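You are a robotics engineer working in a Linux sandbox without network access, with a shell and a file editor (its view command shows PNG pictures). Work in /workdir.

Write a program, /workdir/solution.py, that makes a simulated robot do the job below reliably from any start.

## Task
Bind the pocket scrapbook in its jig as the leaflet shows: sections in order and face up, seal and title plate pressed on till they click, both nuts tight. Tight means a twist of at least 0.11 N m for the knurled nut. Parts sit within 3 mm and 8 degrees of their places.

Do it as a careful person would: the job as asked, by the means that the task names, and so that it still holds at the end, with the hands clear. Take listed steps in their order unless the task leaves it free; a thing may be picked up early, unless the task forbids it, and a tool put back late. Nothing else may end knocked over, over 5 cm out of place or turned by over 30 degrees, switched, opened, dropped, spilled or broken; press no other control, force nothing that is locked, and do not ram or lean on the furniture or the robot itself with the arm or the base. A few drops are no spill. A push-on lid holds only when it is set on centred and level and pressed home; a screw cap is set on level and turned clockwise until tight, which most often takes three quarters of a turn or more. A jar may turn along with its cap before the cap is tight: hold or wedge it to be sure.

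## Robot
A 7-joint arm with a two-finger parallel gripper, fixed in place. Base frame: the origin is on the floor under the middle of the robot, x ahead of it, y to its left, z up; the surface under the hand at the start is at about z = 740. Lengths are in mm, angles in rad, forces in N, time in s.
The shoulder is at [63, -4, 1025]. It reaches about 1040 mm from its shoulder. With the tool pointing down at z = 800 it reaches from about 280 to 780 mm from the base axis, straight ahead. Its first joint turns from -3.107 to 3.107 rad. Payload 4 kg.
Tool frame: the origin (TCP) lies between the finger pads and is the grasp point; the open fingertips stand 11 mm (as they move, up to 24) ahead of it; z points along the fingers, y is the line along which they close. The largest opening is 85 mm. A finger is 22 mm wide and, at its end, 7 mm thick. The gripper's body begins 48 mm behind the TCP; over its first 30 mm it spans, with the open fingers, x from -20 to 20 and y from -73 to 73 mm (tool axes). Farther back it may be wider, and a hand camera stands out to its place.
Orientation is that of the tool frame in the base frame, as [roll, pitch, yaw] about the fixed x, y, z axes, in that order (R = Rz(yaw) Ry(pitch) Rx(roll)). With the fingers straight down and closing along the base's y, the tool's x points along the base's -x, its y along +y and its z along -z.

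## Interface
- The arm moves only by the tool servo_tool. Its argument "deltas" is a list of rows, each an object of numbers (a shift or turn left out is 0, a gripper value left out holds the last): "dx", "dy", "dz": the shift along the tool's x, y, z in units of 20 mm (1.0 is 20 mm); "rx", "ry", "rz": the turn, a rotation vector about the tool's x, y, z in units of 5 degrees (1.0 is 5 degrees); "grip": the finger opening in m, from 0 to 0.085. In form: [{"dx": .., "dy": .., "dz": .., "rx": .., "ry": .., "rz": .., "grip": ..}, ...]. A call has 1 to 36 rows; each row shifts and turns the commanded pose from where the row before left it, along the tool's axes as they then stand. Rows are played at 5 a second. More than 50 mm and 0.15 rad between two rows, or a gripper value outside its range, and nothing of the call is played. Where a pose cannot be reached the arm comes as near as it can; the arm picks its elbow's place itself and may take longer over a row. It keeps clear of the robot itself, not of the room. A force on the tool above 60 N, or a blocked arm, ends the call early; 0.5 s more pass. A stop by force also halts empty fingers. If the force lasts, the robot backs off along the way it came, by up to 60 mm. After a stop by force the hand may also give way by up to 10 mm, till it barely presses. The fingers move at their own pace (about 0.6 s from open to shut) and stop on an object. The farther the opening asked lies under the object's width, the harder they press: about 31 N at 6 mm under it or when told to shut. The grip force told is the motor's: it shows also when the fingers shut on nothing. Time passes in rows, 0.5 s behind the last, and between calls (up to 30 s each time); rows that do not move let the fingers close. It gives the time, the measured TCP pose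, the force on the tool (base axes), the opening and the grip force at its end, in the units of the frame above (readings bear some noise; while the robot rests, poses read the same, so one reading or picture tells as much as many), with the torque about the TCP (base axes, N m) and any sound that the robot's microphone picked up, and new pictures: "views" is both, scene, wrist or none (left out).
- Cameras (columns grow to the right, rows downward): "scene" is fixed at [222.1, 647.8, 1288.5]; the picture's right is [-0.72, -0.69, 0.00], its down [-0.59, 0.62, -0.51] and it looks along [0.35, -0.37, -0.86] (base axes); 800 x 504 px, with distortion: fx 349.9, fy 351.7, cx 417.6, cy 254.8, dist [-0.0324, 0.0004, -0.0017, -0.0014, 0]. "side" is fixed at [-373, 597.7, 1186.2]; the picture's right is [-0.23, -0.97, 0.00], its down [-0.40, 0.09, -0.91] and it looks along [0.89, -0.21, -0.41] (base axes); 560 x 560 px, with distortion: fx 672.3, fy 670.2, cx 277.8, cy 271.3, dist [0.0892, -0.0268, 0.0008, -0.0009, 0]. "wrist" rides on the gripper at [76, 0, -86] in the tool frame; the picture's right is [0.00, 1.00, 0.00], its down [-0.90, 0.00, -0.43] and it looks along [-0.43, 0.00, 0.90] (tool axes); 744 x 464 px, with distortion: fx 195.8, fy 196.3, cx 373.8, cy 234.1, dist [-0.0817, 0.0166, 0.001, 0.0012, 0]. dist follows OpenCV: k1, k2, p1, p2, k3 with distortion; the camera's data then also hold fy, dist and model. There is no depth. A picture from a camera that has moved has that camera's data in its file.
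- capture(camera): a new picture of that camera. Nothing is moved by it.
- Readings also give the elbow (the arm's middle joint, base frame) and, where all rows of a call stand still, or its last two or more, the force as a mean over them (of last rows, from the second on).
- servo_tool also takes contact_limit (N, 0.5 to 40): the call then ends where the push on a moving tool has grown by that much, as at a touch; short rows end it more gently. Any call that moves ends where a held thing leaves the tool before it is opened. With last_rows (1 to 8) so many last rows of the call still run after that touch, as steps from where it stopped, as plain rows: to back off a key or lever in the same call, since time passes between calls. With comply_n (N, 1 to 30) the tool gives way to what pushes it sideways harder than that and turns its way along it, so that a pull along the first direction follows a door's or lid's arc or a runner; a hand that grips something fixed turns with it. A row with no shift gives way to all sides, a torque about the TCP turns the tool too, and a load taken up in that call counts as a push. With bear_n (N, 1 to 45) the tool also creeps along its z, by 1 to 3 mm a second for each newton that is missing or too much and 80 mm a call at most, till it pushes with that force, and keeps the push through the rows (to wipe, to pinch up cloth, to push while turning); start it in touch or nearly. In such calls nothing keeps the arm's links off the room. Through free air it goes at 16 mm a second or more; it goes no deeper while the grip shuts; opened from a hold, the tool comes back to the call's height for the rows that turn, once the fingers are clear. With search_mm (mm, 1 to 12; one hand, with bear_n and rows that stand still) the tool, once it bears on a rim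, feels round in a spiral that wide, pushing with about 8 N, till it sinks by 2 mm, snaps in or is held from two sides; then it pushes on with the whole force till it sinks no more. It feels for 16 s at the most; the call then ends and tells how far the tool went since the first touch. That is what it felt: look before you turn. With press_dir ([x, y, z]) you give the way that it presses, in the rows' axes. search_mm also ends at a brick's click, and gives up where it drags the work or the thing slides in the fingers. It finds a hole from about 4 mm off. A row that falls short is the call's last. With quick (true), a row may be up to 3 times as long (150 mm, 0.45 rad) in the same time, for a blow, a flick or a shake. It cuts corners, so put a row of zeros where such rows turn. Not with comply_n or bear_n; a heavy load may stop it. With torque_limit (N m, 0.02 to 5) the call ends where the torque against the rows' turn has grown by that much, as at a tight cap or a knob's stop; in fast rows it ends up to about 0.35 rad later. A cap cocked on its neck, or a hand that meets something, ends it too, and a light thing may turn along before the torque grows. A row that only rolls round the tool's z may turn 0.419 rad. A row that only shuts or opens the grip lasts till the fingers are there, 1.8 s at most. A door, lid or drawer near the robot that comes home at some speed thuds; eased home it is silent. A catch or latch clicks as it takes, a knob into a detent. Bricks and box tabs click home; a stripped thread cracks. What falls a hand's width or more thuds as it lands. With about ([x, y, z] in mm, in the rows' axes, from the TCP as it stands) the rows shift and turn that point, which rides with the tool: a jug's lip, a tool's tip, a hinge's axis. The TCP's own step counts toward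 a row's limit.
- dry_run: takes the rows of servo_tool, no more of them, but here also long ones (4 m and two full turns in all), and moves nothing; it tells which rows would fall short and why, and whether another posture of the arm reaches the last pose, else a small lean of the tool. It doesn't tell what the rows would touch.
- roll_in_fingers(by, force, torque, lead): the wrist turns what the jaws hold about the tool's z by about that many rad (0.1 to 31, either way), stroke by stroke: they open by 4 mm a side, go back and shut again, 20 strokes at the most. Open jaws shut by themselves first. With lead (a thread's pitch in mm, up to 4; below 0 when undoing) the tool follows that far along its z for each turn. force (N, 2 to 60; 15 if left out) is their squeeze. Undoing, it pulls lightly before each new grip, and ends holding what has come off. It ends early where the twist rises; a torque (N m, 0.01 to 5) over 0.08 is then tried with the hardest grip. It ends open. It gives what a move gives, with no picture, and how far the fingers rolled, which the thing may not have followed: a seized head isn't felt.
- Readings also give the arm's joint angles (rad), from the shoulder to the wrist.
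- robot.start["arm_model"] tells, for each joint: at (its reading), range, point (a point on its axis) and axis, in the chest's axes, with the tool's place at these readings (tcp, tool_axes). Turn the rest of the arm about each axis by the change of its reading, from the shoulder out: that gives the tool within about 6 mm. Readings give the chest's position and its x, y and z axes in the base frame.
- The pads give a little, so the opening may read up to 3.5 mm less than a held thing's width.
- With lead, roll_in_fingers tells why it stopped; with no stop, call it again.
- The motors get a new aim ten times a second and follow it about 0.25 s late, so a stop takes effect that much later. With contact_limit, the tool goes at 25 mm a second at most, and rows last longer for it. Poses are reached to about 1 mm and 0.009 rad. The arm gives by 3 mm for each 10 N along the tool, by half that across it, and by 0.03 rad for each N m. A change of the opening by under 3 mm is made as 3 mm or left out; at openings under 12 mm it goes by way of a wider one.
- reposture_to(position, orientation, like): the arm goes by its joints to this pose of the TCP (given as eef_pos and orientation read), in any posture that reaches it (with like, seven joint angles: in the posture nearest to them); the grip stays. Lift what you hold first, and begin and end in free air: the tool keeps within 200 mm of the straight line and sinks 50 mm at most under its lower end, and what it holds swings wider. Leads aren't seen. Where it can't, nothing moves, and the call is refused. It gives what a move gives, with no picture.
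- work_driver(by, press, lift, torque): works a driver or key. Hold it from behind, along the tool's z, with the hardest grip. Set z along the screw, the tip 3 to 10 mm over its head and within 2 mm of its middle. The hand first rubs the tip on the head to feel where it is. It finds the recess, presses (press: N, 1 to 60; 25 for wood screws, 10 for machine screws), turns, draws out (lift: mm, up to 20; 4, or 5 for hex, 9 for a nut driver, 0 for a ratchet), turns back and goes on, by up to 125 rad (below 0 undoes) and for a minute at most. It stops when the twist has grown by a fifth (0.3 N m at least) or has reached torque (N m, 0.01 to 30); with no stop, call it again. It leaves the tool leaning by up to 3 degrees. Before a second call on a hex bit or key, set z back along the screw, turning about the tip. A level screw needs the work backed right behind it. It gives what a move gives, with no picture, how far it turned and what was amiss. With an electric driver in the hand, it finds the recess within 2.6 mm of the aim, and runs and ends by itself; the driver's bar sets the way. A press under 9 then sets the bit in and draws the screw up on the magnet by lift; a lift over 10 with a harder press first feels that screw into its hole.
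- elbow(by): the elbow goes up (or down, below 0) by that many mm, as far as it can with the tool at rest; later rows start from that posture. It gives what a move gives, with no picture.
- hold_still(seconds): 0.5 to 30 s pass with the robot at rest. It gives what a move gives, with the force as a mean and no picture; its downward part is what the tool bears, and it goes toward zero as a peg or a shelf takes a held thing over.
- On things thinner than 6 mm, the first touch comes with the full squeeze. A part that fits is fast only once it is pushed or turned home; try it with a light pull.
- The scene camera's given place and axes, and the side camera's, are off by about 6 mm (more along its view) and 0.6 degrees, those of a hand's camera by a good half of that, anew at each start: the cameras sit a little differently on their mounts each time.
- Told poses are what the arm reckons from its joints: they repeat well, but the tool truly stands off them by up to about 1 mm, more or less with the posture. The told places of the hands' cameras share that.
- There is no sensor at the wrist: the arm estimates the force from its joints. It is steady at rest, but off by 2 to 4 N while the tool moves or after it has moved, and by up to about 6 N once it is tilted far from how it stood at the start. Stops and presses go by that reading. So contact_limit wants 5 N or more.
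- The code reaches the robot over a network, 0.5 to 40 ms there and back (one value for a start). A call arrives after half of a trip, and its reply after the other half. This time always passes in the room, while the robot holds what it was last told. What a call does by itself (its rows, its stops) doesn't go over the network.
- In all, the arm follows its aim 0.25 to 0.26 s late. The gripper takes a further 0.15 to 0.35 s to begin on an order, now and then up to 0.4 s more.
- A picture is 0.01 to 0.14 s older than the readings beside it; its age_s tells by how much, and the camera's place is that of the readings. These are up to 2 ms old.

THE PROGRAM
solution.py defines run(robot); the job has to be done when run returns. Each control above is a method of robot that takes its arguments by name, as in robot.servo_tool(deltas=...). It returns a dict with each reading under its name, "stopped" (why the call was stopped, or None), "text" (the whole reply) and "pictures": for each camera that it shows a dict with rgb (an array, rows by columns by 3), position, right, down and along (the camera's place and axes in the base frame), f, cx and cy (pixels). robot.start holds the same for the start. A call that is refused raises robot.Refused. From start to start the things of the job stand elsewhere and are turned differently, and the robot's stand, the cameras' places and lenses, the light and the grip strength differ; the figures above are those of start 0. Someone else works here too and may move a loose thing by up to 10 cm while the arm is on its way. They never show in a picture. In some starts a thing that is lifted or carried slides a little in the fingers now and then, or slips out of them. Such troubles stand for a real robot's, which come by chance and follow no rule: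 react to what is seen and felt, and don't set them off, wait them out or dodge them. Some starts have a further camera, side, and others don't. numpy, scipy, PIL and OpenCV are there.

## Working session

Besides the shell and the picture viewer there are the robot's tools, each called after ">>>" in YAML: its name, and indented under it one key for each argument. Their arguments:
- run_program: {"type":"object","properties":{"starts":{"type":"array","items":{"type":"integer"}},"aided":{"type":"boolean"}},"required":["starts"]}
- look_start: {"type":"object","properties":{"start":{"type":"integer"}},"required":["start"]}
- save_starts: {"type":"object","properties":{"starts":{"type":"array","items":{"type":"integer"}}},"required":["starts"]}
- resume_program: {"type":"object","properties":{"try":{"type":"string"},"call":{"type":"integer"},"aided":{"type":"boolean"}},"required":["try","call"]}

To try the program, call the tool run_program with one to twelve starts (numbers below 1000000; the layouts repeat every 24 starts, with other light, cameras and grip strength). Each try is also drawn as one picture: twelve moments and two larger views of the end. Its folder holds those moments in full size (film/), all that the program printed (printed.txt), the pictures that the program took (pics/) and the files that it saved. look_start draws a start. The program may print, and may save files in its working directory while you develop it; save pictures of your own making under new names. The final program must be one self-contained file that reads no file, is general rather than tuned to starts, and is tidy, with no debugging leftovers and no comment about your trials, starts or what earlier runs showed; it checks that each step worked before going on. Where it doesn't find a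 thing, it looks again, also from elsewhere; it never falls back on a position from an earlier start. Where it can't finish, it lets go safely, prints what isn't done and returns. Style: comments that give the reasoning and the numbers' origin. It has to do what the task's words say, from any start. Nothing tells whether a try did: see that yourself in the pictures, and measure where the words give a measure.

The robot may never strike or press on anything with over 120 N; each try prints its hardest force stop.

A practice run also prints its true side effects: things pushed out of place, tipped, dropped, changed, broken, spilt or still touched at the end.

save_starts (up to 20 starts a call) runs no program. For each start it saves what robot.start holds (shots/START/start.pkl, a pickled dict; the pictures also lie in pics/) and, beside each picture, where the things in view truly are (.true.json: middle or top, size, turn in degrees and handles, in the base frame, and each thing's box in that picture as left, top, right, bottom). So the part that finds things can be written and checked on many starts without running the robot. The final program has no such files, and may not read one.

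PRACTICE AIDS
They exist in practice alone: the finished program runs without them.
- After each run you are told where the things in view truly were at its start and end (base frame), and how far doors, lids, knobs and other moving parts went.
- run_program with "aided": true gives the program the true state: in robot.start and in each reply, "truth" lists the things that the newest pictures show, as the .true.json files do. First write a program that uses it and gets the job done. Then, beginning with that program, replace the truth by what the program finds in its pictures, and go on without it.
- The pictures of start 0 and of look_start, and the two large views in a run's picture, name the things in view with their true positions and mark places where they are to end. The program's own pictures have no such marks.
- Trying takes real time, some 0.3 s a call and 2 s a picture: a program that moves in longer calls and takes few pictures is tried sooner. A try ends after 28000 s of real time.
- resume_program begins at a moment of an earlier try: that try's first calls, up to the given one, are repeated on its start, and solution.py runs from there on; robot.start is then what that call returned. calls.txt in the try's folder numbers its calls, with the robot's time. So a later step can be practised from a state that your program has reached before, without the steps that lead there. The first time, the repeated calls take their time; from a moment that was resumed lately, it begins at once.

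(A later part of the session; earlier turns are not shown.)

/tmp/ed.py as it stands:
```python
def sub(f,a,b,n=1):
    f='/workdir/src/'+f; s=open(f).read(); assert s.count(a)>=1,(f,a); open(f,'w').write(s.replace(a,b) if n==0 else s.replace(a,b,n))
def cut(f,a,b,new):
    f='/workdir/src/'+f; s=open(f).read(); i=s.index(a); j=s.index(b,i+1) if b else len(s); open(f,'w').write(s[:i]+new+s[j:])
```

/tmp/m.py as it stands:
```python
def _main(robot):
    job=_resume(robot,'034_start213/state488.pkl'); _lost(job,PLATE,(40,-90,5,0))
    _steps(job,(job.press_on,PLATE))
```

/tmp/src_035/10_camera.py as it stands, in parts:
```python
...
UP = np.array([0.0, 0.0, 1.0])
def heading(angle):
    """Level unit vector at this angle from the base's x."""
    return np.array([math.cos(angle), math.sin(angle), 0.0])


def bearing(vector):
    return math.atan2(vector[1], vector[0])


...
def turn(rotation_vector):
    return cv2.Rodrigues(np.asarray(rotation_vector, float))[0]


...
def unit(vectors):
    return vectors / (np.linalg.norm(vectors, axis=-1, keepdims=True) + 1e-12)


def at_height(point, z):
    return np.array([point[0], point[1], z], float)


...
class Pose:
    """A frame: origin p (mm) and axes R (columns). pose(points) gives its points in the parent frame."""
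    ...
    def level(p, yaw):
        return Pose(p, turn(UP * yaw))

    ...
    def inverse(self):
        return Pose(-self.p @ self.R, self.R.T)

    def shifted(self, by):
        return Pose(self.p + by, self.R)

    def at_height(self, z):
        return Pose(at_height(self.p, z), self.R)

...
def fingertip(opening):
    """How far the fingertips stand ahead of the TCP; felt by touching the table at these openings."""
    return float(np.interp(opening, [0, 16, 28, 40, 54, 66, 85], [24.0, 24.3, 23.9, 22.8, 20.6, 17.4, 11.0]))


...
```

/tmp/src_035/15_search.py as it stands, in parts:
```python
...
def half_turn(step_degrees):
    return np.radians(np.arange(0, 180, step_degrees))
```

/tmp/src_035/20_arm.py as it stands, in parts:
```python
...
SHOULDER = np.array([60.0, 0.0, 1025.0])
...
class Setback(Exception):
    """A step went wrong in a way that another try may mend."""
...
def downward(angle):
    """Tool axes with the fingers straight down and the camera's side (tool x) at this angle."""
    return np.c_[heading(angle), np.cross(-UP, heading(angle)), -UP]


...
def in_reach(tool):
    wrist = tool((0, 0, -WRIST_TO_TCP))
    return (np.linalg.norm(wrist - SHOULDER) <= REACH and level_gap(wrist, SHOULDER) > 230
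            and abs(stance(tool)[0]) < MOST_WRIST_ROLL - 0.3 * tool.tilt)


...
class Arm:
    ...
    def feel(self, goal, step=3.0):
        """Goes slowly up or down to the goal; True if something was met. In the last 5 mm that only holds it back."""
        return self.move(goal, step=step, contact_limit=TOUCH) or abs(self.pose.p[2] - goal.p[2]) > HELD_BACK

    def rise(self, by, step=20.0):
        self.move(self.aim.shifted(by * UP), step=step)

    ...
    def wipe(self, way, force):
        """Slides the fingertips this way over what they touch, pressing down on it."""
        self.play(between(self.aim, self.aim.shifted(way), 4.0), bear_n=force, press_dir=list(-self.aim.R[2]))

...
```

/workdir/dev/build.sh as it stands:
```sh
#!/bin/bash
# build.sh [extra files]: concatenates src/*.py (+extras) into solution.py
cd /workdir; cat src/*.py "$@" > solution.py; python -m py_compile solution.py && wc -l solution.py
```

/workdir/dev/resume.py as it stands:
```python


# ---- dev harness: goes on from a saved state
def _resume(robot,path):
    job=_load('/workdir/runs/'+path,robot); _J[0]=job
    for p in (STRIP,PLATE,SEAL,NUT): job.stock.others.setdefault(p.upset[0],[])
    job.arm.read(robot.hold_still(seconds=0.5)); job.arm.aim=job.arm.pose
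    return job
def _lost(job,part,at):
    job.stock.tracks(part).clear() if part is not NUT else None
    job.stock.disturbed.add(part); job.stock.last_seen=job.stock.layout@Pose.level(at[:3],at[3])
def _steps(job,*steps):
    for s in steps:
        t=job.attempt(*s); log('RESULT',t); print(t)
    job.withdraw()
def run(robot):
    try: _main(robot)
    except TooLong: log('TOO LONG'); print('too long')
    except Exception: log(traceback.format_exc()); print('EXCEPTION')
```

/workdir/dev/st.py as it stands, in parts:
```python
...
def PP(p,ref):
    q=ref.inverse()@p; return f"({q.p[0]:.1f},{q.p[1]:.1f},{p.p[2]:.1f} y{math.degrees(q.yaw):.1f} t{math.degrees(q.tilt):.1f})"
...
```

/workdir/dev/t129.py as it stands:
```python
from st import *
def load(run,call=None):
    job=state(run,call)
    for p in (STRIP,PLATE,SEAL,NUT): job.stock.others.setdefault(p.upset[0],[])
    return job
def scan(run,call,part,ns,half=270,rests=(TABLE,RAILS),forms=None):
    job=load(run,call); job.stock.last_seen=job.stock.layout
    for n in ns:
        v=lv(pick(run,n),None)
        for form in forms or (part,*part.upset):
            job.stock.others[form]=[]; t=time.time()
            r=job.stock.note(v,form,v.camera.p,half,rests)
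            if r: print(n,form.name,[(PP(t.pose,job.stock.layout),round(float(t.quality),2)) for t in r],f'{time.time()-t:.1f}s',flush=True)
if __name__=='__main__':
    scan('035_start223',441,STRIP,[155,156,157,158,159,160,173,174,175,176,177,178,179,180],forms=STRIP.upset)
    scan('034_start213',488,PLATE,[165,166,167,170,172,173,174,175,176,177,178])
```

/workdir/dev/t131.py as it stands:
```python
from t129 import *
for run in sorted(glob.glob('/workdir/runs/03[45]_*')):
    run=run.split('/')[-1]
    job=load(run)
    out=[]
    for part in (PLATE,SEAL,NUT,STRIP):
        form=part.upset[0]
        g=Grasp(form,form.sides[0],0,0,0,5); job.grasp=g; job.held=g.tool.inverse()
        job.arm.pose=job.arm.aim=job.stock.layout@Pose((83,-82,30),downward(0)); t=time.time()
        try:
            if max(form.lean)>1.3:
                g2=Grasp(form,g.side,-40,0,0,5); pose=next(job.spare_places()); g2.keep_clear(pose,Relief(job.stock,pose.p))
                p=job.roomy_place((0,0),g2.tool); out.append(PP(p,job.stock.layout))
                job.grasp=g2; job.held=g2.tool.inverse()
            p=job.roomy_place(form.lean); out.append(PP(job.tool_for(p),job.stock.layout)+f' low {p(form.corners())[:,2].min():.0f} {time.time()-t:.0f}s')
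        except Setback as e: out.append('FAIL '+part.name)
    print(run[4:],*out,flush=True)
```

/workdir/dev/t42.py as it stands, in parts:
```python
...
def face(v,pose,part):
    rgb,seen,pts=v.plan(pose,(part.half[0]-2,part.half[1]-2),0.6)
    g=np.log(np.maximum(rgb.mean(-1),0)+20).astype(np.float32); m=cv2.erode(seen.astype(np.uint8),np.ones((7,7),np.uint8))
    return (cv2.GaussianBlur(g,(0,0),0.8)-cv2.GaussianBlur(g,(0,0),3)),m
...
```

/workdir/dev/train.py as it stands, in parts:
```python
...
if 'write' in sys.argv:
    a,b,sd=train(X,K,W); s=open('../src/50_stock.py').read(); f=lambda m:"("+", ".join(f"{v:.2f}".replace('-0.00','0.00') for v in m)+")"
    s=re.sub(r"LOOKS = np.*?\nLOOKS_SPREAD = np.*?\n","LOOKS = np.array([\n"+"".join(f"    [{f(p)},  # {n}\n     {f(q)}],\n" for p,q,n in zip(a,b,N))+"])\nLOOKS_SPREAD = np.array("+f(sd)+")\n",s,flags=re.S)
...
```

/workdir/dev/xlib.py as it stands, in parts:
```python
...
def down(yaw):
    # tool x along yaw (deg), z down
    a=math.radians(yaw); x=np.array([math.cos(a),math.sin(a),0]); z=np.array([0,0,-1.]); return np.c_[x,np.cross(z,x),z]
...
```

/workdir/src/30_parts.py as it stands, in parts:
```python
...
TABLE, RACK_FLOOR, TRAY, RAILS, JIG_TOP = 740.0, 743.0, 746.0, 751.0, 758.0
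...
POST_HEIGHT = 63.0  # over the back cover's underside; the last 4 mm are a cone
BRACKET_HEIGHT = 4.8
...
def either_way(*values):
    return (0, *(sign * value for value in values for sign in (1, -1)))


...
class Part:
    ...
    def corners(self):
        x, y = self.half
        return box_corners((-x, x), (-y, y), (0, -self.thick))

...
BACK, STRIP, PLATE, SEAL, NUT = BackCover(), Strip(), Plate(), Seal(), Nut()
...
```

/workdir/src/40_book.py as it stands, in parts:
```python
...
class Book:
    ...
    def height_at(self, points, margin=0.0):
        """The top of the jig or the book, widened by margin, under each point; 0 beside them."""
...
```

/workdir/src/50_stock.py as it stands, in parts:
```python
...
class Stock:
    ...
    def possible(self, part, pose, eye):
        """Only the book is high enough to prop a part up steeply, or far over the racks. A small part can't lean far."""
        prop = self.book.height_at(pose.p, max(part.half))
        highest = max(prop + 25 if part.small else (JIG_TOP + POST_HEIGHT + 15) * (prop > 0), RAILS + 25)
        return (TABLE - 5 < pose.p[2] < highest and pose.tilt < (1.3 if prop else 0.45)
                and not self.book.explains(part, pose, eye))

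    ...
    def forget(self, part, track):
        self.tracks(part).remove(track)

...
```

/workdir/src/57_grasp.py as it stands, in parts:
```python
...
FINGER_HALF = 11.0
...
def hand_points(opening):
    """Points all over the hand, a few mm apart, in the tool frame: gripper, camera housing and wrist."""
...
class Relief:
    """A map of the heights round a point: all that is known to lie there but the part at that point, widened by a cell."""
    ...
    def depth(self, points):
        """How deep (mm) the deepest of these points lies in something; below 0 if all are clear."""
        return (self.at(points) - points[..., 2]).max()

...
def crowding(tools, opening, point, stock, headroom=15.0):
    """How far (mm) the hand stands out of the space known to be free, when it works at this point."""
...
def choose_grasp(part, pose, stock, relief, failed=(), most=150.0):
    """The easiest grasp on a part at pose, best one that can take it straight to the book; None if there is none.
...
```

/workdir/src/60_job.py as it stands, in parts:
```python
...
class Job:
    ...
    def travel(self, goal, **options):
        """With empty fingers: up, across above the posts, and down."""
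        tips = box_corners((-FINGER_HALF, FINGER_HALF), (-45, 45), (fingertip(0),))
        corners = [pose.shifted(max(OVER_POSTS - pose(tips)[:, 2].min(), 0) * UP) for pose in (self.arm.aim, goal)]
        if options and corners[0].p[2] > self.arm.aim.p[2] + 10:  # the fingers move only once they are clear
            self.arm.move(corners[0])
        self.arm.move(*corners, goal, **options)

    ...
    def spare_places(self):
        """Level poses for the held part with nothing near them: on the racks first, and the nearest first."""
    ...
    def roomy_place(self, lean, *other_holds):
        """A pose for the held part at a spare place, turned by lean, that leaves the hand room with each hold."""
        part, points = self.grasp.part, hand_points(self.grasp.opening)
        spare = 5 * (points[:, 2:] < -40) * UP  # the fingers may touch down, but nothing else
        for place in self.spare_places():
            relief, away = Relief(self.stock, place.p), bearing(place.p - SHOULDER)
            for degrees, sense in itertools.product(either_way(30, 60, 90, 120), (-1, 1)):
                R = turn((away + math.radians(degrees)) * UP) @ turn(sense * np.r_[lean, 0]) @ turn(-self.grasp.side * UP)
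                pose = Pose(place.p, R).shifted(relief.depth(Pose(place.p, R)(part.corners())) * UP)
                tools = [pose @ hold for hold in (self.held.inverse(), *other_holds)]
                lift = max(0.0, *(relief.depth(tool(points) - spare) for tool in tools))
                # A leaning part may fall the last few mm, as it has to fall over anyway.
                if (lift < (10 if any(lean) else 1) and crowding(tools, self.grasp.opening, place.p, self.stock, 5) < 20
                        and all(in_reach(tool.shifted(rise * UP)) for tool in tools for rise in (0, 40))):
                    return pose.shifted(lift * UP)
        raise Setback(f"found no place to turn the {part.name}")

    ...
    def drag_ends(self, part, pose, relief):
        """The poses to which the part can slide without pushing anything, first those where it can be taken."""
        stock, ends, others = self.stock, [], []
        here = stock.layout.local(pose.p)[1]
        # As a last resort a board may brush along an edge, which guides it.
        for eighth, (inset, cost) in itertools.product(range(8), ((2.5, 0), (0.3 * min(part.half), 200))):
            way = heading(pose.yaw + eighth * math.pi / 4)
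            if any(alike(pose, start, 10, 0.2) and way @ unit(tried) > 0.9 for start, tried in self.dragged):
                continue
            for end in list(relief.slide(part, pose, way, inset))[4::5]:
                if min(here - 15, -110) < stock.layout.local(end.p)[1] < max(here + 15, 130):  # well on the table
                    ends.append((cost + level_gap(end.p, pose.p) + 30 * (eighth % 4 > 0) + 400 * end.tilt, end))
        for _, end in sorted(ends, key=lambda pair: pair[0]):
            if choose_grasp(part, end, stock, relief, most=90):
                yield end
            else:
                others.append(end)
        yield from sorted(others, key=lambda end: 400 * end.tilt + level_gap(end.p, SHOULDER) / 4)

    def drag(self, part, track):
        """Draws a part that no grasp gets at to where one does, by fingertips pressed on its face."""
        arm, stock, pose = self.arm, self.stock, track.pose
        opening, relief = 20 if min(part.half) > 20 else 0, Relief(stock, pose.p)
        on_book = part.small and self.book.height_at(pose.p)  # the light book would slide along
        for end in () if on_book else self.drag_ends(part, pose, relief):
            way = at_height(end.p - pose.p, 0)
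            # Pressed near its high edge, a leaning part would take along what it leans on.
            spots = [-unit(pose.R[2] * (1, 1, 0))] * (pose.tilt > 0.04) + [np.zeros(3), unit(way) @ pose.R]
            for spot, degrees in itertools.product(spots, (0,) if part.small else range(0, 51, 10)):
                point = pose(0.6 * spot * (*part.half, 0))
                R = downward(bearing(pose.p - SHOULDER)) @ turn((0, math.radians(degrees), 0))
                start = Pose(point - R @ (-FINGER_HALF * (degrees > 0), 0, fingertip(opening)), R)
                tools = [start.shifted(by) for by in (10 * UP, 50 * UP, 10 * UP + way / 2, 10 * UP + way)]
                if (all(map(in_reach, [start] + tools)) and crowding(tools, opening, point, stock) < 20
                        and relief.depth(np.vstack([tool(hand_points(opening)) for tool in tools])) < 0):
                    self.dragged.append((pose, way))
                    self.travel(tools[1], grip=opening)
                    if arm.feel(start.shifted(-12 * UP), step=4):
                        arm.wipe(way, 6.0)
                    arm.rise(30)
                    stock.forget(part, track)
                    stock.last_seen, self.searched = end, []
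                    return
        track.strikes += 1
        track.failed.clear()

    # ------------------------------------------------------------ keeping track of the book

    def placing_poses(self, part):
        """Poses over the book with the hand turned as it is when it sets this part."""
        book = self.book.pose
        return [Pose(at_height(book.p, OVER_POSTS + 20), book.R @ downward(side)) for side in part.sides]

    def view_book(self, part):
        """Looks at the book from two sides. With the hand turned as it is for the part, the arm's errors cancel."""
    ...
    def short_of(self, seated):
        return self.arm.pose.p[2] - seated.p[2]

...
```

```bash
cd /workdir; cat > /tmp/e.py <<'E'
import sys; sys.path.insert(0,'/tmp')
from ed import *
f='60_job.py'
cut(f,'''        part, points = self.grasp.part, hand_points(self.grasp.opening)
        spare = 5''','''        raise Setback(f"found no place to turn''','''        part, opening = self.grasp.part, self.grasp.opening
        points = hand_points(opening)
        body = points[points[:, 2] < -40]
        for place in self.spare_places():
            relief, away = Relief(self.stock, place.p), bearing(place.p - SHOULDER)
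            for degrees, sense in itertools.product(either_way(30, 60, 90, 120), (-1, 1)):
                R = turn((away + math.radians(degrees)) * UP) @ turn(sense * np.r_[lean, 0]) @ turn(-self.grasp.side * UP)
                pose = Pose(place.p, R).shifted(relief.depth(Pose(place.p, R)(part.corners())) * UP)
                tools = [pose @ hold for hold in (self.held.inverse(), *other_holds)]
                # The fingers may touch down. The body keeps 5 mm over all, and over the rim that the table may have.
                lift = max(0.0, *(max(relief.depth(tool(points)), relief.depth(tool(body)) + 5,
                                      RAILS + 5 - tool(body)[:, 2].min()) for tool in tools))
                tools = [tool.shifted(lift * UP) for tool in tools]
                # A leaning part may fall the last bit, as it has to fall over anyway.
                if (lift < (17 if any(lean) else 1) and crowding(tools, opening, place.p, self.stock, 0) < 20
                        and all(in_reach(tool.shifted(rise * UP)) for tool in tools for rise in (0, 40))):
                    return pose.shifted(lift * UP)
''')
E
python /tmp/e.py; cat /tmp/ed.py; bash dev/build.sh; cd dev; python t131.py
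```

```text
def sub(f,a,b,n=1):
    f='/workdir/src/'+f; s=open(f).read(); assert s.count(a)>=1,(f,a); open(f,'w').write(s.replace(a,b) if n==0 else s.replace(a,b,n))
def cut(f,a,b,new):
    f='/workdir/src/'+f; s=open(f).read(); i=s.index(a); j=s.index(b,i+1) if b else len(s); open(f,'w').write(s[:i]+new+s[j:])
2484 solution.py
start193 (125.0,-109.2,748.0 y-53.5 t0.0) (106.7,-122.7,771.1 y36.5 t73.4) low 758 0s (125.0,-109.2,750.0 y-53.5 t0.0) (108.5,-121.4,771.1 y36.5 t73.4) low 758 0s (117.4,-114.8,764.5 y36.5 t60.2) low 747 0s (119.7,-102.0,772.0 y36.5 t31.5) low 743 0s
start201 (158.7,-112.6,748.0 y114.5 t0.0) (145.5,-131.1,771.1 y54.5 t73.4) low 758 0s (158.7,-112.6,750.0 y114.5 t0.0) (146.7,-129.3,771.1 y54.5 t73.4) low 758 0s (153.2,-120.3,764.5 y54.5 t60.2) low 747 0s (151.4,-107.4,780.0 y54.5 t31.5) low 751 0s
start204 (172.1,-42.3,748.0 y85.0 t0.0) (170.1,-65.0,771.1 y85.0 t73.4) low 758 0s (172.1,-42.3,750.0 y85.0 t0.0) (170.3,-62.8,771.1 y85.0 t73.4) low 758 0s (166.7,-50.0,764.5 y55.0 t60.2) low 747 0s (164.8,-37.2,780.0 y55.0 t31.5) low 751 0s
start205 (154.2,-107.3,748.0 y127.2 t0.0) (136.1,-121.1,771.1 y37.2 t73.4) low 758 0s (154.2,-107.3,750.0 y127.2 t0.0) (137.8,-119.8,771.1 y37.2 t73.4) low 758 0s (146.7,-113.0,764.5 y37.2 t60.2) low 747 0s (148.8,-100.2,772.0 y37.2 t31.5) low 743 0s
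start206 (117.4,-111.6,748.0 y93.1 t0.0) (118.6,-134.3,771.1 y93.1 t73.4) low 758 0s (117.4,-111.6,750.0 y93.1 t0.0) (118.5,-132.2,771.1 y93.1 t73.4) low 758 0s (113.1,-120.0,764.5 y63.1 t60.2) low 747 0s (109.4,-107.5,780.0 y63.1 t31.5) low 751 0s
start207 (150.7,-84.0,748.0 y109.9 t0.0) (136.0,-101.4,771.1 y49.9 t73.4) low 758 0s (150.7,-84.0,750.0 y109.9 t0.0) (137.4,-99.8,771.1 y49.9 t73.4) low 758 0s (144.6,-91.2,764.5 y49.9 t60.2) low 747 0s (143.9,-78.2,780.0 y49.9 t31.5) low 751 0s
start208 (112.5,-145.9,748.0 y40.6 t0.0) (104.9,-167.4,771.1 y70.6 t73.4) low 758 0s (112.5,-145.9,750.0 y40.6 t0.0) (105.7,-165.3,771.1 y70.6 t73.4) low 758 0s (109.4,-154.8,764.5 y70.6 t60.2) low 747 0s (106.7,-139.1,772.0 y40.6 t31.5) low 743 0s
start209 (156.2,-129.4,748.0 y103.3 t0.0) (139.6,-145.0,771.1 y43.3 t73.4) low 758 0s (156.2,-129.4,750.0 y103.3 t0.0) (141.2,-143.5,771.1 y43.3 t73.4) low 758 0s (149.3,-135.8,764.5 y43.3 t60.2) low 747 0s (150.1,-122.9,778.4 y43.3 t31.5) low 749 0s
start211 (115.2,-143.8,748.0 y88.6 t0.0) (95.2,-154.7,771.1 y28.6 t73.4) low 758 0s (115.2,-143.8,750.0 y88.6 t0.0) (97.1,-153.7,771.1 y28.6 t73.4) low 758 0s (106.9,-148.4,764.5 y28.6 t60.2) low 747 0s (110.9,-136.0,780.0 y28.6 t31.5) low 751 0s
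start212 (121.7,-11.0,748.0 y-43.5 t0.0) (116.4,-33.1,771.1 y76.5 t73.4) low 758 0s (121.7,-11.0,750.0 y-43.5 t0.0) (116.9,-31.0,771.1 y76.5 t73.4) low 758 0s (119.5,-20.2,764.5 y76.5 t60.2) low 747 0s (115.2,-4.8,776.5 y46.5 t31.5) low 748 0s
start213 (146.2,-136.7,748.0 y123.2 t0.0) (127.1,-149.2,771.1 y33.2 t73.4) low 758 0s (146.2,-136.7,750.0 y123.2 t0.0) (128.9,-148.0,771.1 y33.2 t73.4) low 758 0s (138.3,-141.9,764.5 y33.2 t60.2) low 747 0s (141.3,-129.2,772.0 y33.2 t31.5) low 743 0s
start214 (103.7,-16.7,748.0 y-45.9 t0.0) (97.4,-38.6,771.1 y74.1 t73.4) low 758 0s (103.7,-16.7,750.0 y-45.9 t0.0) (98.0,-36.5,771.1 y74.1 t73.4) low 758 0s (101.1,-25.8,773.5 y74.1 t60.2) low 756 0s (97.5,-10.3,796.1 y44.1 t31.5) low 767 0s
start216 (111.8,-135.8,748.0 y94.9 t0.0) (93.1,-148.8,771.1 y34.9 t73.4) low 758 0s (111.8,-135.8,750.0 y94.9 t0.0) (94.9,-147.5,771.1 y34.9 t73.4) low 758 0s (104.1,-141.2,764.5 y34.9 t60.2) low 747 0s (106.7,-128.4,772.0 y34.9 t31.5) low 743 0s
start217 (124.9,-108.5,748.0 y-53.4 t0.0) (106.6,-122.1,771.1 y36.6 t73.4) low 758 0s (124.9,-108.5,750.0 y-53.4 t0.0) (108.3,-120.8,771.1 y36.6 t73.4) low 758 0s (117.3,-114.1,764.5 y36.6 t60.2) low 747 0s (119.6,-101.3,772.0 y36.6 t31.5) low 743 0s
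start218 (157.3,-83.5,748.0 y126.6 t0.0) (139.1,-97.0,771.1 y36.6 t73.4) low 758 0s (157.3,-83.5,750.0 y126.6 t0.0) (140.8,-95.8,771.1 y36.6 t73.4) low 758 0s (149.7,-89.1,764.5 y36.6 t60.2) low 747 0s (152.0,-76.3,772.0 y36.6 t31.5) low 743 0s
start219 (120.6,-90.6,748.0 y4.2 t0.0) (122.2,-113.3,771.1 y94.2 t73.4) low 758 0s (120.6,-90.6,750.0 y4.2 t0.0) (122.1,-111.2,771.1 y94.2 t73.4) low 758 0s (116.5,-99.1,764.5 y64.2 t60.2) low 747 0s (128.6,-94.5,772.0 y64.2 t31.5) low 743 0s
start220 (147.2,-63.1,748.0 y-56.2 t0.0) (128.3,-75.7,771.1 y33.8 t73.4) low 758 0s (147.2,-63.1,750.0 y-56.2 t0.0) (130.0,-74.5,771.1 y33.8 t73.4) low 758 0s (139.3,-68.3,764.5 y33.8 t60.2) low 747 0s (142.2,-55.7,772.0 y33.8 t31.5) low 743 0s
start221 (132.0,-106.6,748.0 y94.4 t0.0) (113.2,-119.4,771.1 y34.4 t73.4) low 758 0s (132.0,-106.6,750.0 y94.4 t0.0) (115.0,-118.2,771.1 y34.4 t73.4) low 758 0s (124.2,-111.9,764.5 y34.4 t60.2) low 747 0s (127.0,-99.2,780.0 y34.4 t31.5) low 751 0s
start222 (105.7,-117.9,748.0 y96.9 t0.0) (87.5,-131.6,771.1 y36.9 t73.4) low 758 0s (105.7,-117.9,750.0 y96.9 t0.0) (89.2,-130.3,771.1 y36.9 t73.4) low 758 0s (98.1,-123.6,764.5 y36.9 t60.2) low 747 0s (100.3,-110.8,788.5 y36.9 t31.5) low 760 0s
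start223 (152.6,-26.8,748.7 y132.6 t0.0) (145.8,-48.5,771.1 y72.6 t73.4) low 758 0s (152.6,-26.8,750.9 y132.6 t0.0) (146.4,-46.5,771.1 y72.6 t73.4) low 758 0s (145.6,-33.2,764.5 y42.6 t60.2) low 747 0s (146.6,-20.3,780.0 y42.6 t31.5) low 751 0s
start224 (133.5,-92.1,748.0 y-45.4 t0.0) (117.2,-108.1,771.1 y44.6 t73.4) low 758 0s (133.5,-92.1,750.0 y-45.4 t0.0) (118.8,-106.6,771.1 y44.6 t73.4) low 758 0s (126.7,-98.7,764.5 y44.6 t60.2) low 747 0s (127.2,-85.8,772.0 y44.6 t31.5) low 743 0s
start225 (160.4,-112.6,748.0 y114.6 t0.0) (147.2,-131.2,771.1 y54.6 t73.4) low 758 0s (160.4,-112.6,750.0 y114.6 t0.0) (148.5,-129.4,771.1 y54.6 t73.4) low 758 0s (154.9,-120.3,764.5 y54.6 t60.2) low 747 0s (153.1,-107.5,780.0 y54.6 t31.5) low 751 0s
start226 (131.4,-90.1,748.0 y-5.8 t0.0) (129.1,-112.7,771.1 y84.2 t73.4) low 758 0s (131.4,-90.1,750.0 y-5.8 t0.0) (129.3,-110.6,771.1 y84.2 t73.4) low 758 0s (125.9,-97.7,764.5 y54.2 t60.2) low 747 0s (124.2,-84.8,780.0 y54.2 t31.5) low 751 0s
start227 (189.4,-131.4,748.0 y125.2 t0.0) (170.8,-144.5,771.1 y35.2 t73.4) low 758 0s (189.4,-131.4,750.0 y125.2 t0.0) (172.5,-143.2,771.1 y35.2 t73.4) low 758 0s (181.7,-136.8,764.5 y35.2 t60.2) low 747 0s (184.3,-124.1,772.0 y35.2 t31.5) low 743 0s
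```

```bash
cd /workdir; bash dev/build.sh dev/log.py dev/resume.py /tmp/m.py
```

```text
2640 solution.py
```

>>> resume_program:
  try: "034_start213"
  call: 506

```text
start 213: the program ran to its end; ended at 1189 s after 149 calls; force stops 0; side effects: none; picture: runs/039_start213/film.png
truly, at the start (base frame, mm): binding jig middle [425.0, 470.0, 751.0], turned 0.0 degrees; back cover middle [312.0, 372.0, 783.0], turned 4.0 degrees; road map section middle [655.0, 475.0, 753.0], turned -1.0 degrees; marbled section middle [139.0, 339.0, 753.0], turned 9.0 degrees; ledger section middle [659.0, 335.0, 753.0], turned 3.0 degrees; bus ticket section middle [295.0, 501.0, 753.0], turned 7.0 degrees; postage section middle [743.0, 477.0, 753.0], turned -1.0 degrees; music section middle [226.0, 350.0, 753.0], turned 9.0 degrees; blue patterned section middle [567.0, 472.0, 753.0], turned 3.0 degrees; moth section middle [120.0, 477.0, 753.0], turned 7.0 degrees; dictionary section middle [747.0, 337.0, 753.0], turned -1.0 degrees; shell section middle [207.0, 489.0, 753.0], turned 9.0 degrees; front cover middle [571.0, 332.0, 753.0], turned 1.0 degrees; brass spine strip middle [444.0, 621.0, 752.0], turned 61.0 degrees; bee seal medallion middle [412.0, 351.0, 754.0], turned 1.0 degrees; title plate middle [476.0, 353.0, 753.0], turned 1.0 degrees
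truly, at the end (base frame, mm): binding jig middle [425.0, 470.0, 751.0], turned 0.0 degrees; back cover middle [426.0, 470.0, 789.0], turned 0.0 degrees; road map section middle [426.0, 471.0, 763.0], turned 0.0 degrees; marbled section middle [426.0, 470.0, 767.0], turned 0.0 degrees; ledger section middle [426.0, 470.0, 772.0], turned 0.0 degrees; bus ticket section middle [426.0, 470.0, 776.0], turned 0.0 degrees; postage section middle [426.0, 470.0, 781.0], turned 0.0 degrees; music section middle [425.0, 471.0, 785.0], turned 0.0 degrees; blue patterned section middle [426.0, 470.0, 789.0], turned 0.0 degrees; moth section middle [426.0, 471.0, 794.0], turned 0.0 degrees; dictionary section middle [425.0, 470.0, 798.0], turned 0.0 degrees; shell section middle [426.0, 470.0, 803.0], turned 0.0 degrees; front cover middle [426.0, 471.0, 807.0], turned 0.0 degrees; brass spine strip middle [444.0, 621.0, 752.0], turned 61.0 degrees; bee seal medallion middle [412.0, 351.0, 754.0], turned 1.0 degrees; title plate middle [473.0, 384.0, 743.0], turned 1.0 degrees
too long
```

```bash
cd /workdir; grep -v "note .*\[\]" runs/039_start213/log.txt | cut -c1-220
```

```text
[693 c489 v0] == press_on title plate cpu 0
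[697 c493 v2]   bookfit 2 [0.09 0.  ] 0.1 sup 0.66 shown 0.93
[710 c497 v4]   note overturned title plate [('(47.8,-86.1,745.0 y1.2 t0.0)', 0.86)]
[719 c499 v5]   note overturned title plate [('(47.9,-85.9,744.9 y0.7 t0.0)', 0.86)]
[721 c501 v6]   locate q 0.0 (47.8,-85.9,745.0 y1.2 t0.0) from (47.9,-85.9,744.9 y0.7 t0.0)
[721 c501 v6]  DRAG overturned title plate (47.8,-85.9,745.0 y1.2 t0.0)
[723 c503 v7]   note overturned title plate [('(48.1,-86.0,745.0 y1.3 t0.0)', 0.86)]
[725 c505 v8]   locate q 0.0 (48.1,-86.0,745.0 y1.3 t0.0) from (48.1,-86.0,745.0 y1.3 t0.0)
[725 c505 v8]  DRAG overturned title plate (48.1,-86.0,745.0 y1.3 t0.0)
[727 c507 v9]   note overturned title plate [('(48.0,-85.9,745.0 y1.4 t0.0)', 0.86)]
[729 c509 v10]   locate q 0.0 (48.0,-85.9,745.0 y1.3 t0.0) from (48.0,-85.9,745.0 y1.4 t0.0)
[729 c509 v10]  DRAG overturned title plate (48.0,-85.9,745.0 y1.3 t0.0)
[731 c511 v11]   note overturned title plate [('(47.9,-85.9,745.0 y0.9 t0.0)', 0.86)]
[733 c513 v12]   locate q 0.0 (47.9,-85.9,745.0 y1.3 t0.0) from (47.9,-85.9,745.0 y0.9 t0.0)
[733 c513 v12]  DRAG overturned title plate (47.9,-85.9,745.0 y1.3 t0.0)
[735 c515 v13]   note overturned title plate [('(48.0,-85.9,745.0 y0.4 t0.0)', 0.86)]
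[737 c517 v14]   locate q 0.0 (48.0,-85.9,745.0 y0.6 t0.0) from (48.0,-85.9,745.0 y0.4 t0.0)
[737 c517 v14]  DRAG overturned title plate (48.0,-85.9,745.0 y0.6 t0.0)
[748 c521 v16]   note overturned title plate [('(47.5,-85.5,745.0 y0.7 t0.0)', 0.88)]
[780 c525 v18]   note overturned title plate [('(66.2,-84.3,765.0 y0.9 t0.0)', 0.94)]
[812 c533 v22]   note overturned title plate [('(59.1,-74.9,765.0 y3.0 t0.0)', 0.87)]
[829 c535 v23]   note overturned title plate [('(47.5,-85.5,745.0 y0.7 t0.0)', 0.88)]
[838 c539 v25]   elbow -0.43
[845 c542 v26]   note overturned title plate [('(47.5,-85.5,745.0 y0.7 t0.0)', 0.88)]
[862 c544 v27]   note title plate [('(-44.1,44.2,777.1 y89.5 t0.0)', 0.71)]
[879 c546 v28] SETBACK found no way to take the title plate
[879 c546 v28]  recover NoneType (-43.8,-26.1,876.4 y90.0 t0.0) 0.0
[887 c552 v30]   bookfit 2 [-0.03 -0.1 ] -0.1 sup 0.67 shown 0.93
[894 c556 v32]   note title plate [('(-44.1,44.2,777.1 y89.5 t0.0)', 0.71)]
[910 c558 v33]   note overturned title plate [('(-26.6,-61.3,813.0 y0.1 t0.0)', 0.57)]
[960 c568 v38]   note overturned title plate [('(47.9,-86.4,745.0 y1.5 t0.0)', 0.97)]
[979 c572 v40]   note overturned title plate [('(47.9,-86.4,745.0 y1.5 t0.0)', 0.97)]
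[999 c576 v42]   note overturned title plate [('(70.4,-82.4,765.0 y2.2 t0.0)', 0.94)]
[1008 c578 v43]   note overturned title plate [('(70.4,-82.4,765.0 y2.2 t0.0)', 0.94)]
[1018 c580 v44]   note overturned title plate [('(47.9,-86.4,745.0 y1.5 t0.0)', 0.97)]
[1028 c582 v45]   note overturned title plate [('(35.7,-78.5,765.0 y2.0 t0.0)', 0.9)]
[1039 c584 v46]   note overturned title plate [('(47.9,-86.4,745.0 y1.5 t0.0)', 0.97)]
[1043 c588 v48]   note overturned title plate [('(47.9,-86.4,745.0 y1.5 t0.0)', 0.97)]
[1076 c596 v52]   note title plate [('(-44.1,44.2,777.1 y89.5 t0.0)', 0.71)]
[1117 c604 v56]   note overturned title plate [('(64.7,-75.0,764.9 y0.2 t0.0)', 0.89)]
[1117 c604 v56] SETBACK the title plate is not in sight
[1117 c604 v56]  recover NoneType (206.6,-48.0,863.1 y90.0 t0.1) 0.0
[1133 c610 v58]   bookfit 2 [-0.18  0.25] 0.1 sup 0.65 shown 0.93
[1137 c612 v59]   note title plate [('(46.9,-86.8,765.0 y1.6 t0.0)', 0.52)]
[1161 c618 v62]   note overturned title plate [('(47.9,-86.1,745.0 y0.9 t0.0)', 0.64)]
[1171 c620 v63]   note overturned title plate [('(48.1,-85.9,745.0 y1.7 t0.0)', 0.77)]
[1173 c622 v64]   locate q 0.0 (48.1,-85.9,745.0 y1.6 t0.0) from (48.1,-85.9,745.0 y1.7 t0.0)
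[1173 c622 v64]  DRAG overturned title plate (48.1,-85.9,745.0 y1.6 t0.0)
[1175 c624 v65]   note overturned title plate [('(48.0,-85.9,745.0 y1.0 t0.0)', 0.77)]
[1177 c626 v66]   locate q 0.0 (48.0,-85.9,745.0 y1.1 t0.0) from (48.0,-85.9,745.0 y1.0 t0.0)
[1177 c626 v66]  DRAG overturned title plate (48.0,-85.9,745.0 y1.1 t0.0)
[1179 c628 v67]   note overturned title plate [('(47.9,-86.0,745.0 y0.2 t0.0)', 0.77)]
[1181 c630 v68]   locate q 0.0 (47.8,-86.0,745.0 y0.6 t0.0) from (47.9,-86.0,745.0 y0.2 t0.0)
[1181 c630 v68]  DRAG overturned title plate (47.8,-86.0,745.0 y0.6 t0.0)
[1183 c632 v69]   note overturned title plate [('(48.0,-85.6,745.0 y1.2 t0.0)', 0.77)]
[1185 c634 v70]   locate q 0.0 (48.0,-85.6,745.0 y1.3 t0.0) from (48.0,-85.6,745.0 y1.2 t0.0)
[1185 c634 v70]  DRAG overturned title plate (48.0,-85.6,745.0 y1.3 t0.0)
[1187 c636 v71]   note overturned title plate [('(48.0,-85.6,745.0 y0.2 t0.0)', 0.78)]
[1189 c637 v71] TOO LONG
```

```bash
cd /workdir; cat > /tmp/e.py <<'E'
import sys; sys.path.insert(0,'/tmp')
from ed import *
f='60_job.py'
sub(f,'''            for spot, degrees in itertools.product(spots, (0,) if part.small else range(0, 51, 10)):
                point = pose(0.6 * spot * (*part.half, 0))
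                R = downward(bearing(pose.p - SHOULDER)) @ turn((0, math.radians(degrees), 0))
''','''            for yaw, spot, degrees in itertools.product(yaws, spots, (0,) if part.small else range(0, 51, 10)):
                point = pose(0.6 * spot * (*part.half, 0))
                R = downward(yaw) @ turn((0, math.radians(degrees), 0))
''')
sub(f,'''        on_book = part.small and self.book.height_at(pose.p)''','''        yaws = [bearing(pose.p - SHOULDER), *(pose.yaw + 2 * half_turn(45))]  # in a gap, the fingers line up with it
        on_book = part.small and self.book.height_at(pose.p)''')
f='50_stock.py'
cut(f,'''        """Only the book is high enough to prop''','''        return (TABLE - 5 < pose.p[2] < highest''','''        """Only the book is high enough to prop a part up steeply, or far over the racks. A small part lies on it or not."""
        prop = self.book.height_at(pose.p, 2 if part.small else max(part.half))
        if part.small:
            highest = max(prop, RAILS) + part.thick + 8
        else:
            highest = JIG_TOP + POST_HEIGHT + 15 if prop else RAILS + 25
''')
E
python /tmp/e.py; grep -n "def half_turn" -A4 src/*.py; bash dev/build.sh dev/log.py dev/resume.py /tmp/m.py
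```

```text
src/15_search.py:57:def half_turn(step_degrees):
src/15_search.py-58-    return np.radians(np.arange(0, 180, step_degrees))
2644 solution.py
```

>>> resume_program:
  try: "034_start213"
  call: 506

```text
start 213: the program ran to its end; ended at 981 s after 173 calls; force stops 0; side effects: none; picture: runs/040_start213/film.png
truly, at the start (base frame, mm): binding jig middle [425.0, 470.0, 751.0], turned 0.0 degrees; back cover middle [312.0, 372.0, 783.0], turned 4.0 degrees; road map section middle [655.0, 475.0, 753.0], turned -1.0 degrees; marbled section middle [139.0, 339.0, 753.0], turned 9.0 degrees; ledger section middle [659.0, 335.0, 753.0], turned 3.0 degrees; bus ticket section middle [295.0, 501.0, 753.0], turned 7.0 degrees; postage section middle [743.0, 477.0, 753.0], turned -1.0 degrees; music section middle [226.0, 350.0, 753.0], turned 9.0 degrees; blue patterned section middle [567.0, 472.0, 753.0], turned 3.0 degrees; moth section middle [120.0, 477.0, 753.0], turned 7.0 degrees; dictionary section middle [747.0, 337.0, 753.0], turned -1.0 degrees; shell section middle [207.0, 489.0, 753.0], turned 9.0 degrees; front cover middle [571.0, 332.0, 753.0], turned 1.0 degrees; brass spine strip middle [444.0, 621.0, 752.0], turned 61.0 degrees; bee seal medallion middle [412.0, 351.0, 754.0], turned 1.0 degrees; title plate middle [476.0, 353.0, 753.0], turned 1.0 degrees
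truly, at the end (base frame, mm): binding jig middle [421.0, 471.0, 751.0], turned -2.0 degrees; back cover middle [353.0, 472.0, 777.0], turned 178.0 degrees; road map section middle [364.0, 471.0, 787.0], turned 178.0 degrees; marbled section middle [361.0, 472.0, 783.0], turned 178.0 degrees; ledger section middle [357.0, 472.0, 780.0], turned 178.0 degrees; bus ticket section middle [354.0, 472.0, 777.0], turned 178.0 degrees; postage section middle [351.0, 472.0, 774.0], turned 178.0 degrees; music section middle [347.0, 473.0, 771.0], turned 178.0 degrees; blue patterned section middle [344.0, 473.0, 768.0], turned 178.0 degrees; moth section middle [341.0, 473.0, 765.0], turned 178.0 degrees; dictionary section middle [337.0, 474.0, 762.0], turned 178.0 degrees; shell section middle [334.0, 473.0, 758.0], turned 178.0 degrees; front cover middle [330.0, 473.0, 754.0], turned 178.0 degrees; brass spine strip middle [444.0, 621.0, 752.0], turned 61.0 degrees; bee seal medallion middle [412.0, 351.0, 754.0], turned 1.0 degrees; title plate middle [468.0, 384.0, 743.0], turned 1.0 degrees
too long
```

```bash
cd /workdir; grep -v "note .*\[\]" runs/040_start213/log.txt | cut -c1-220
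```

```text
[693 c489 v0] == press_on title plate cpu 0
[697 c493 v2]   bookfit 2 [0.44 0.08] -0.4 sup 0.66 shown 0.93
[710 c497 v4]   note overturned title plate [('(47.7,-86.1,745.0 y1.1 t0.0)', 0.95)]
[719 c499 v5]   note overturned title plate [('(47.7,-85.9,744.9 y1.6 t0.0)', 0.95)]
[721 c501 v6]   locate q 0.0 (47.7,-85.9,745.0 y1.7 t0.0) from (47.7,-85.9,744.9 y1.6 t0.0)
[721 c501 v6]  DRAG overturned title plate (47.7,-85.9,745.0 y1.7 t0.0)
[723 c503 v7]   note overturned title plate [('(47.9,-85.7,745.0 y1.2 t0.0)', 0.95)]
[725 c505 v8]   locate q 0.0 (47.9,-85.7,745.0 y1.5 t0.0) from (47.9,-85.7,745.0 y1.2 t0.0)
[725 c505 v8]  DRAG overturned title plate (47.9,-85.7,745.0 y1.5 t0.0)
[727 c507 v9]   note overturned title plate [('(48.1,-86.1,745.0 y0.6 t0.0)', 0.95)]
[729 c509 v10]   locate q 0.0 (48.1,-86.1,745.0 y0.7 t0.0) from (48.1,-86.1,745.0 y0.6 t0.0)
[731 c511 v11]   note overturned title plate [('(48.1,-86.1,745.0 y1.6 t0.0)', 0.95)]
[733 c513 v12]   locate q 0.0 (48.1,-86.1,745.0 y1.6 t0.0) from (48.1,-86.1,745.0 y1.6 t0.0)
[734 c515 v13]   note overturned title plate [('(48.0,-85.9,745.0 y0.5 t0.0)', 0.95)]
[736 c517 v14]   locate q 0.0 (48.0,-85.9,745.0 y0.8 t0.0) from (48.0,-85.9,745.0 y0.5 t0.0)
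[736 c517 v14]  DRAG overturned title plate (48.0,-85.9,745.0 y0.8 t0.0)
[744 c519 v14]   feel drag True above goal 17.6 side [0.57 0.1 ] F [-0.8, -0.5, -2.2]
[750 c520 v14]   wiped [-99.99  -1.01   0.  ] (-51.3,-87.9,783.5 y0.9 t0.6) [-0.1, -2.3, 3.4]
[756 c524 v15]   note title plate [('(-116.7,-30.8,756.0 y89.0 t0.0)', 0.6)]
[756 c524 v15]   note overturned title plate [('(42.4,-86.1,744.9 y0.1 t0.0)', 0.93)]
[765 c526 v16]   note overturned title plate [('(42.6,-85.8,744.9 y-0.0 t0.0)', 0.93)]
[767 c528 v17]   locate q 0.0 (42.6,-85.8,745.0 y0.1 t0.0) from (42.6,-85.8,744.9 y-0.0 t0.0)
[767 c528 v17]  DRAG overturned title plate (42.6,-85.8,745.0 y0.1 t0.0)
[772 c532 v19]   note overturned title plate [('(42.6,-85.6,745.0 y1.7 t0.0)', 0.93)]
[774 c534 v20]   locate q 0.0 (42.4,-85.6,745.0 y1.5 t0.0) from (42.6,-85.6,745.0 y1.7 t0.0)
[774 c534 v20]  DRAG overturned title plate (42.4,-85.6,745.0 y1.5 t0.0)
[776 c536 v21]   note overturned title plate [('(42.4,-85.7,744.9 y1.7 t0.0)', 0.93)]
[778 c538 v22]   locate q 0.0 (42.4,-85.7,745.0 y1.5 t0.0) from (42.4,-85.7,744.9 y1.7 t0.0)
[778 c538 v22]  DRAG overturned title plate (42.4,-85.7,745.0 y1.5 t0.0)
[784 c542 v24]   note overturned title plate [('(42.6,-85.8,745.0 y1.2 t0.0)', 0.93)]
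[786 c544 v25]   locate q 0.0 (42.6,-85.8,745.0 y1.0 t0.0) from (42.6,-85.8,745.0 y1.2 t0.0)
[786 c544 v25]  DRAG overturned title plate (42.6,-85.8,745.0 y1.0 t0.0)
[788 c546 v26]   note overturned title plate [('(42.4,-85.8,745.0 y0.5 t0.0)', 0.93)]
[790 c548 v27]   locate q 0.0 (42.4,-85.8,745.0 y0.7 t0.0) from (42.4,-85.8,745.0 y0.5 t0.0)
[790 c548 v27]  DRAG overturned title plate (42.4,-85.8,745.0 y0.7 t0.0)
[790 c548 v27] SETBACK found no way to take the title plate
[790 c548 v27]  recover NoneType (87.7,-136.1,857.5 y90.0 t0.1) 0.0
[798 c554 v29]   bookfit WEAK 2 [1.14 0.29] -1.7 sup 0.18 shown 0.93
[798 c554 v29]  REFIND BOOK
[804 c559 v31]   search (186.9,-100.2,758.2 y-89.1 t0.0) 0.41 0.99
[812 c564 v33]   search (186.1,-100.0,758.4 y-89.0 t0.0) 0.43 0.97
[821 c569 v35]   search (157.5,1.6,758.2 y-89.2 t0.0) 0.44 1.0
[821 c569 v35] SETBACK the book is not in sight
[821 c569 v35]  recover NoneType (50.7,-84.6,964.7 y89.7 t0.1) 70.7
[832 c574 v37]   bookfit WEAK 2 [-2.84 -0.67] 0.3 sup 0.16 shown 0.91
[832 c574 v37]  REFIND BOOK
[838 c579 v39]   search (186.5,-99.7,758.4 y-89.1 t0.0) 0.43 0.98
[846 c584 v41]   search (185.6,-99.8,758.4 y-89.0 t0.0) 0.43 0.97
[855 c589 v43]   search (151.5,1.6,758.1 y-89.2 t0.0) 0.43 1.0
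[855 c589 v43] SETBACK the book is not in sight
[855 c589 v43]  recover NoneType (50.7,-84.3,964.2 y90.1 t0.2) 70.7
[866 c594 v45]   bookfit WEAK 2 [-4.62 -0.05] -1.8 sup 0.24 shown 0.92
[866 c594 v45]  REFIND BOOK
[872 c599 v47]   search (185.9,-99.8,758.4 y-89.1 t0.0) 0.43 0.98
[880 c604 v49]   search (186.2,-99.9,758.4 y-89.1 t0.0) 0.44 0.99
[889 c609 v51]   search (148.1,1.4,758.1 y-89.1 t0.0) 0.43 1.0
[889 c609 v51] SETBACK the book is not in sight
[889 c609 v51]  recover NoneType (50.6,-84.2,964.6 y90.0 t0.3) 70.7
[900 c614 v53]   bookfit WEAK 2 [-4.68 -0.08] -1.4 sup 0.25 shown 0.91
[900 c614 v53]  REFIND BOOK
[906 c619 v55]   search (186.2,-99.9,758.4 y-89.1 t0.0) 0.42 0.97
[914 c624 v57]   search (186.3,-99.9,758.3 y-89.1 t0.0) 0.41 0.97
[924 c629 v59]   search (154.9,1.6,758.1 y-89.1 t0.0) 0.44 1.0
[924 c629 v59] SETBACK the book is not in sight
[924 c629 v59]  recover NoneType (50.9,-85.3,964.7 y89.8 t0.0) 70.7
[935 c634 v61]   bookfit WEAK 2 [-4.67 -0.21] -1.4 sup 0.22 shown 0.91
[935 c634 v61]  REFIND BOOK
[941 c639 v63]   search (186.4,-100.1,758.4 y-89.0 t0.0) 0.43 0.99
[949 c644 v65]   search (185.8,-100.0,758.2 y-89.1 t0.0) 0.41 0.97
[958 c649 v67]   search (154.6,1.8,758.3 y-89.0 t0.0) 0.46 1.0
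[958 c649 v67] SETBACK the book is not in sight
[958 c649 v67]  recover NoneType (50.6,-84.7,964.3 y89.8 t0.2) 70.7
[969 c654 v69]   bookfit WEAK 2 [-4.62  0.13] -1.7 sup 0.23 shown 0.91
[969 c654 v69]  REFIND BOOK
[975 c659 v71]   search (186.4,-99.8,758.3 y-89.1 t0.0) 0.43 0.99
[981 c661 v71] TOO LONG
```

```bash
cd /workdir; cat > /tmp/e.py <<'E'
import sys; sys.path.insert(0,'/tmp')
from ed import *
f='60_job.py'
cut(f,'''    def drag(self, part, track):''','''    # ------------------------------------------------------------ keeping track of the book''','''    def wipe_for(self, part, pose, end, opening, relief):
        """The tool's pose with the fingertips on the part, from where they can draw it to end; None if there is none."""
        way = at_height(end.p - pose.p, 0)
        # Pressed near its high edge, a leaning part would take along what it leans on.
        spots = [-unit(pose.R[2] * (1, 1, 0))] * (pose.tilt > 0.04) + [np.zeros(3), unit(way) @ pose.R]
        spots += [heading(angle) for angle in 2 * half_turn(45)] * part.small
        yaws = [bearing(pose.p - SHOULDER), *(pose.yaw + 2 * half_turn(45))]  # in a gap, the fingers line up with it
        for yaw, spot, degrees in itertools.product(yaws, spots, (0,) if part.small else range(0, 51, 10)):
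            spot, R = 0.6 * spot * (*part.half, 0), downward(yaw) @ turn((0, math.radians(degrees), 0))
            start = Pose(pose(spot) - R @ (-FINGER_HALF * (degrees > 0), 0, fingertip(opening)), R)
            shifts = [50 * UP, end(spot) - pose(spot), *np.linspace(0, way, round(np.linalg.norm(way) / 12) + 1)]
            tools = [start.shifted(shift) for shift in shifts]
            if all(map(in_reach, tools)) and crowding(tools[:3], opening, pose(spot), self.stock, 5) < 20:
                hand = np.vstack([tool(hand_points(opening)) for tool in tools])
                # A touch from the side is enough to tip the book, so the hand keeps 5 mm off it.
                if (relief.depth(hand) < (-1 if part.small else 10)
                        and np.all(self.book.height_at(hand, 5) <= np.maximum(hand[:, 2], JIG_TOP + BRACKET_HEIGHT))):
                    return start
        return None

    def drag(self, part, track):
        """Draws a part that no grasp gets at to where one does, by fingertips pressed on its face."""
        arm, stock, pose = self.arm, self.stock, track.pose
        opening, relief = 20 if min(part.half) > 20 else 0, Relief(stock, pose.p)
        on_book = part.small and self.book.height_at(pose.p)  # the light book would slide along
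        for end in () if on_book else self.drag_ends(part, pose, relief):
            if start := self.wipe_for(part, pose, end, opening, relief):
                way = at_height(end.p - pose.p, 0)
                self.dragged.append((pose, way))
                self.travel(start.shifted(50 * UP), grip=opening)
                # Fingers that stop much higher than the part was seen have met something else.
                if arm.feel(start.shifted(-12 * UP), step=4) and self.short_of(start) < (4 if part.small else 10):
                    arm.wipe(way, 6.0)
                arm.rise(30)
                stock.forget(part, track)
                stock.last_seen, self.searched = end, []
                return
        track.strikes += 1
        track.failed.clear()

''')
E
python /tmp/e.py; bash dev/build.sh; cd dev; cat > t133.py <<'E'
from t129 import *
job=load('034_start213',488); form=PLATE.upset[0]
job.stock.others[PLATE]=[]
for x,y,yaw in ((47.7,-85.9,1.7),(48.1,-86.1,.7),(48,-85.6,.2),(42.4,-85.6,1.5),(20,-86,0),(0,-86,0),(-30,-86,0),(61,0,90),(-61,20,90),(10,86,0)):
    pose=(job.stock.layout@Pose.level((x,y,0),math.radians(yaw))).at_height(745); relief=Relief(job.stock,pose.p); t=time.time()
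    out=[]
    for k,end in enumerate(job.drag_ends(form,pose,relief)):
        s=job.wipe_for(form,pose,end,0,relief); out.append((PP(end,job.stock.layout),s and PP(s,job.stock.layout)))
        if s: break
    print(x,y,bool(choose_grasp(form,pose,job.stock,relief)),len(out),out[-1:],f'{time.time()-t:.1f}s')
E
python t133.py
```

```text
2500 solution.py
47.7 -85.9 False 0 [] 0.1s
48.1 -86.1 False 4 [('(23.1,-86.4,745.0 y0.7 t0.0)', None)] 0.4s
48 -85.6 False 8 [('(23.0,-85.7,745.0 y0.2 t0.0)', None)] 0.6s
42.4 -85.6 False 0 [] 0.1s
20 -86 False 6 [('(-5.0,-86.0,745.0 y0.0 t0.0)', None)] 0.5s
0 -86 False 6 [('(25.0,-86.0,745.0 y0.0 t0.0)', None)] 0.4s
-30 -86 False 6 [('(20.0,-86.0,745.0 y0.0 t0.0)', None)] 0.4s
61 0 False 1 [('(86.0,0.0,745.0 y90.0 t0.0)', '(66.4,0.0,769.0 y180.0 t0.0)')] 0.3s
-61 20 False 1 [('(-78.7,37.7,745.0 y90.0 t0.0)', '(-64.8,26.4,769.0 y180.0 t0.0)')] 0.4s
10 86 False 1 [('(-7.7,103.7,745.0 y0.0 t0.0)', '(3.6,89.8,769.0 y90.0 t0.0)')] 0.6s
```

```bash
cd /workdir; cat > /tmp/e.py <<'E'
import sys; sys.path.insert(0,'/tmp')
from ed import *
f='60_job.py'
sub(f,"itertools.product(yaws, spots, (0,) if part.small else range(0, 51, 10))","itertools.product(yaws, spots, range(0, 51, 10))")
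sub(f,"(0.3 * min(part.half), 200)","(max(0.3 * min(part.half), 5), 200)")
sub(f,"# As a last resort a board may brush along an edge","# As a last resort it may brush along an edge")
E
python /tmp/e.py; bash dev/build.sh; cd dev; python t133.py
```

```text
2500 solution.py
47.7 -85.9 False 5 [('(22.7,-86.6,745.0 y1.7 t0.0)', None)] 1.3s
48.1 -86.1 False 5 [('(23.1,-86.4,745.0 y0.7 t0.0)', None)] 1.1s
48 -85.6 False 9 [('(23.0,-85.7,745.0 y0.2 t0.0)', None)] 2.1s
42.4 -85.6 False 6 [('(67.4,-84.9,745.0 y1.5 t0.0)', None)] 1.4s
20 -86 False 2 [('(-55.0,-86.0,745.0 y0.0 t0.0)', '(20.0,-98.4,770.5 y90.0 t40.0)')] 0.7s
0 -86 False 2 [('(-50.0,-86.0,745.0 y0.0 t0.0)', '(0.0,-98.4,770.5 y90.0 t40.0)')] 0.6s
-30 -86 False 3 [('(-55.0,-86.0,745.0 y0.0 t0.0)', '(-30.0,-98.4,770.5 y90.0 t40.0)')] 0.9s
61 0 False 1 [('(86.0,0.0,745.0 y90.0 t0.0)', '(66.4,0.0,769.0 y180.0 t0.0)')] 0.4s
-61 20 False 1 [('(-78.7,37.7,745.0 y90.0 t0.0)', '(-68.5,20.4,770.5 y58.3 t40.0)')] 0.3s
10 86 False 1 [('(-7.7,103.7,745.0 y0.0 t0.0)', '(10.0,92.7,770.5 y90.0 t10.0)')] 0.6s
```

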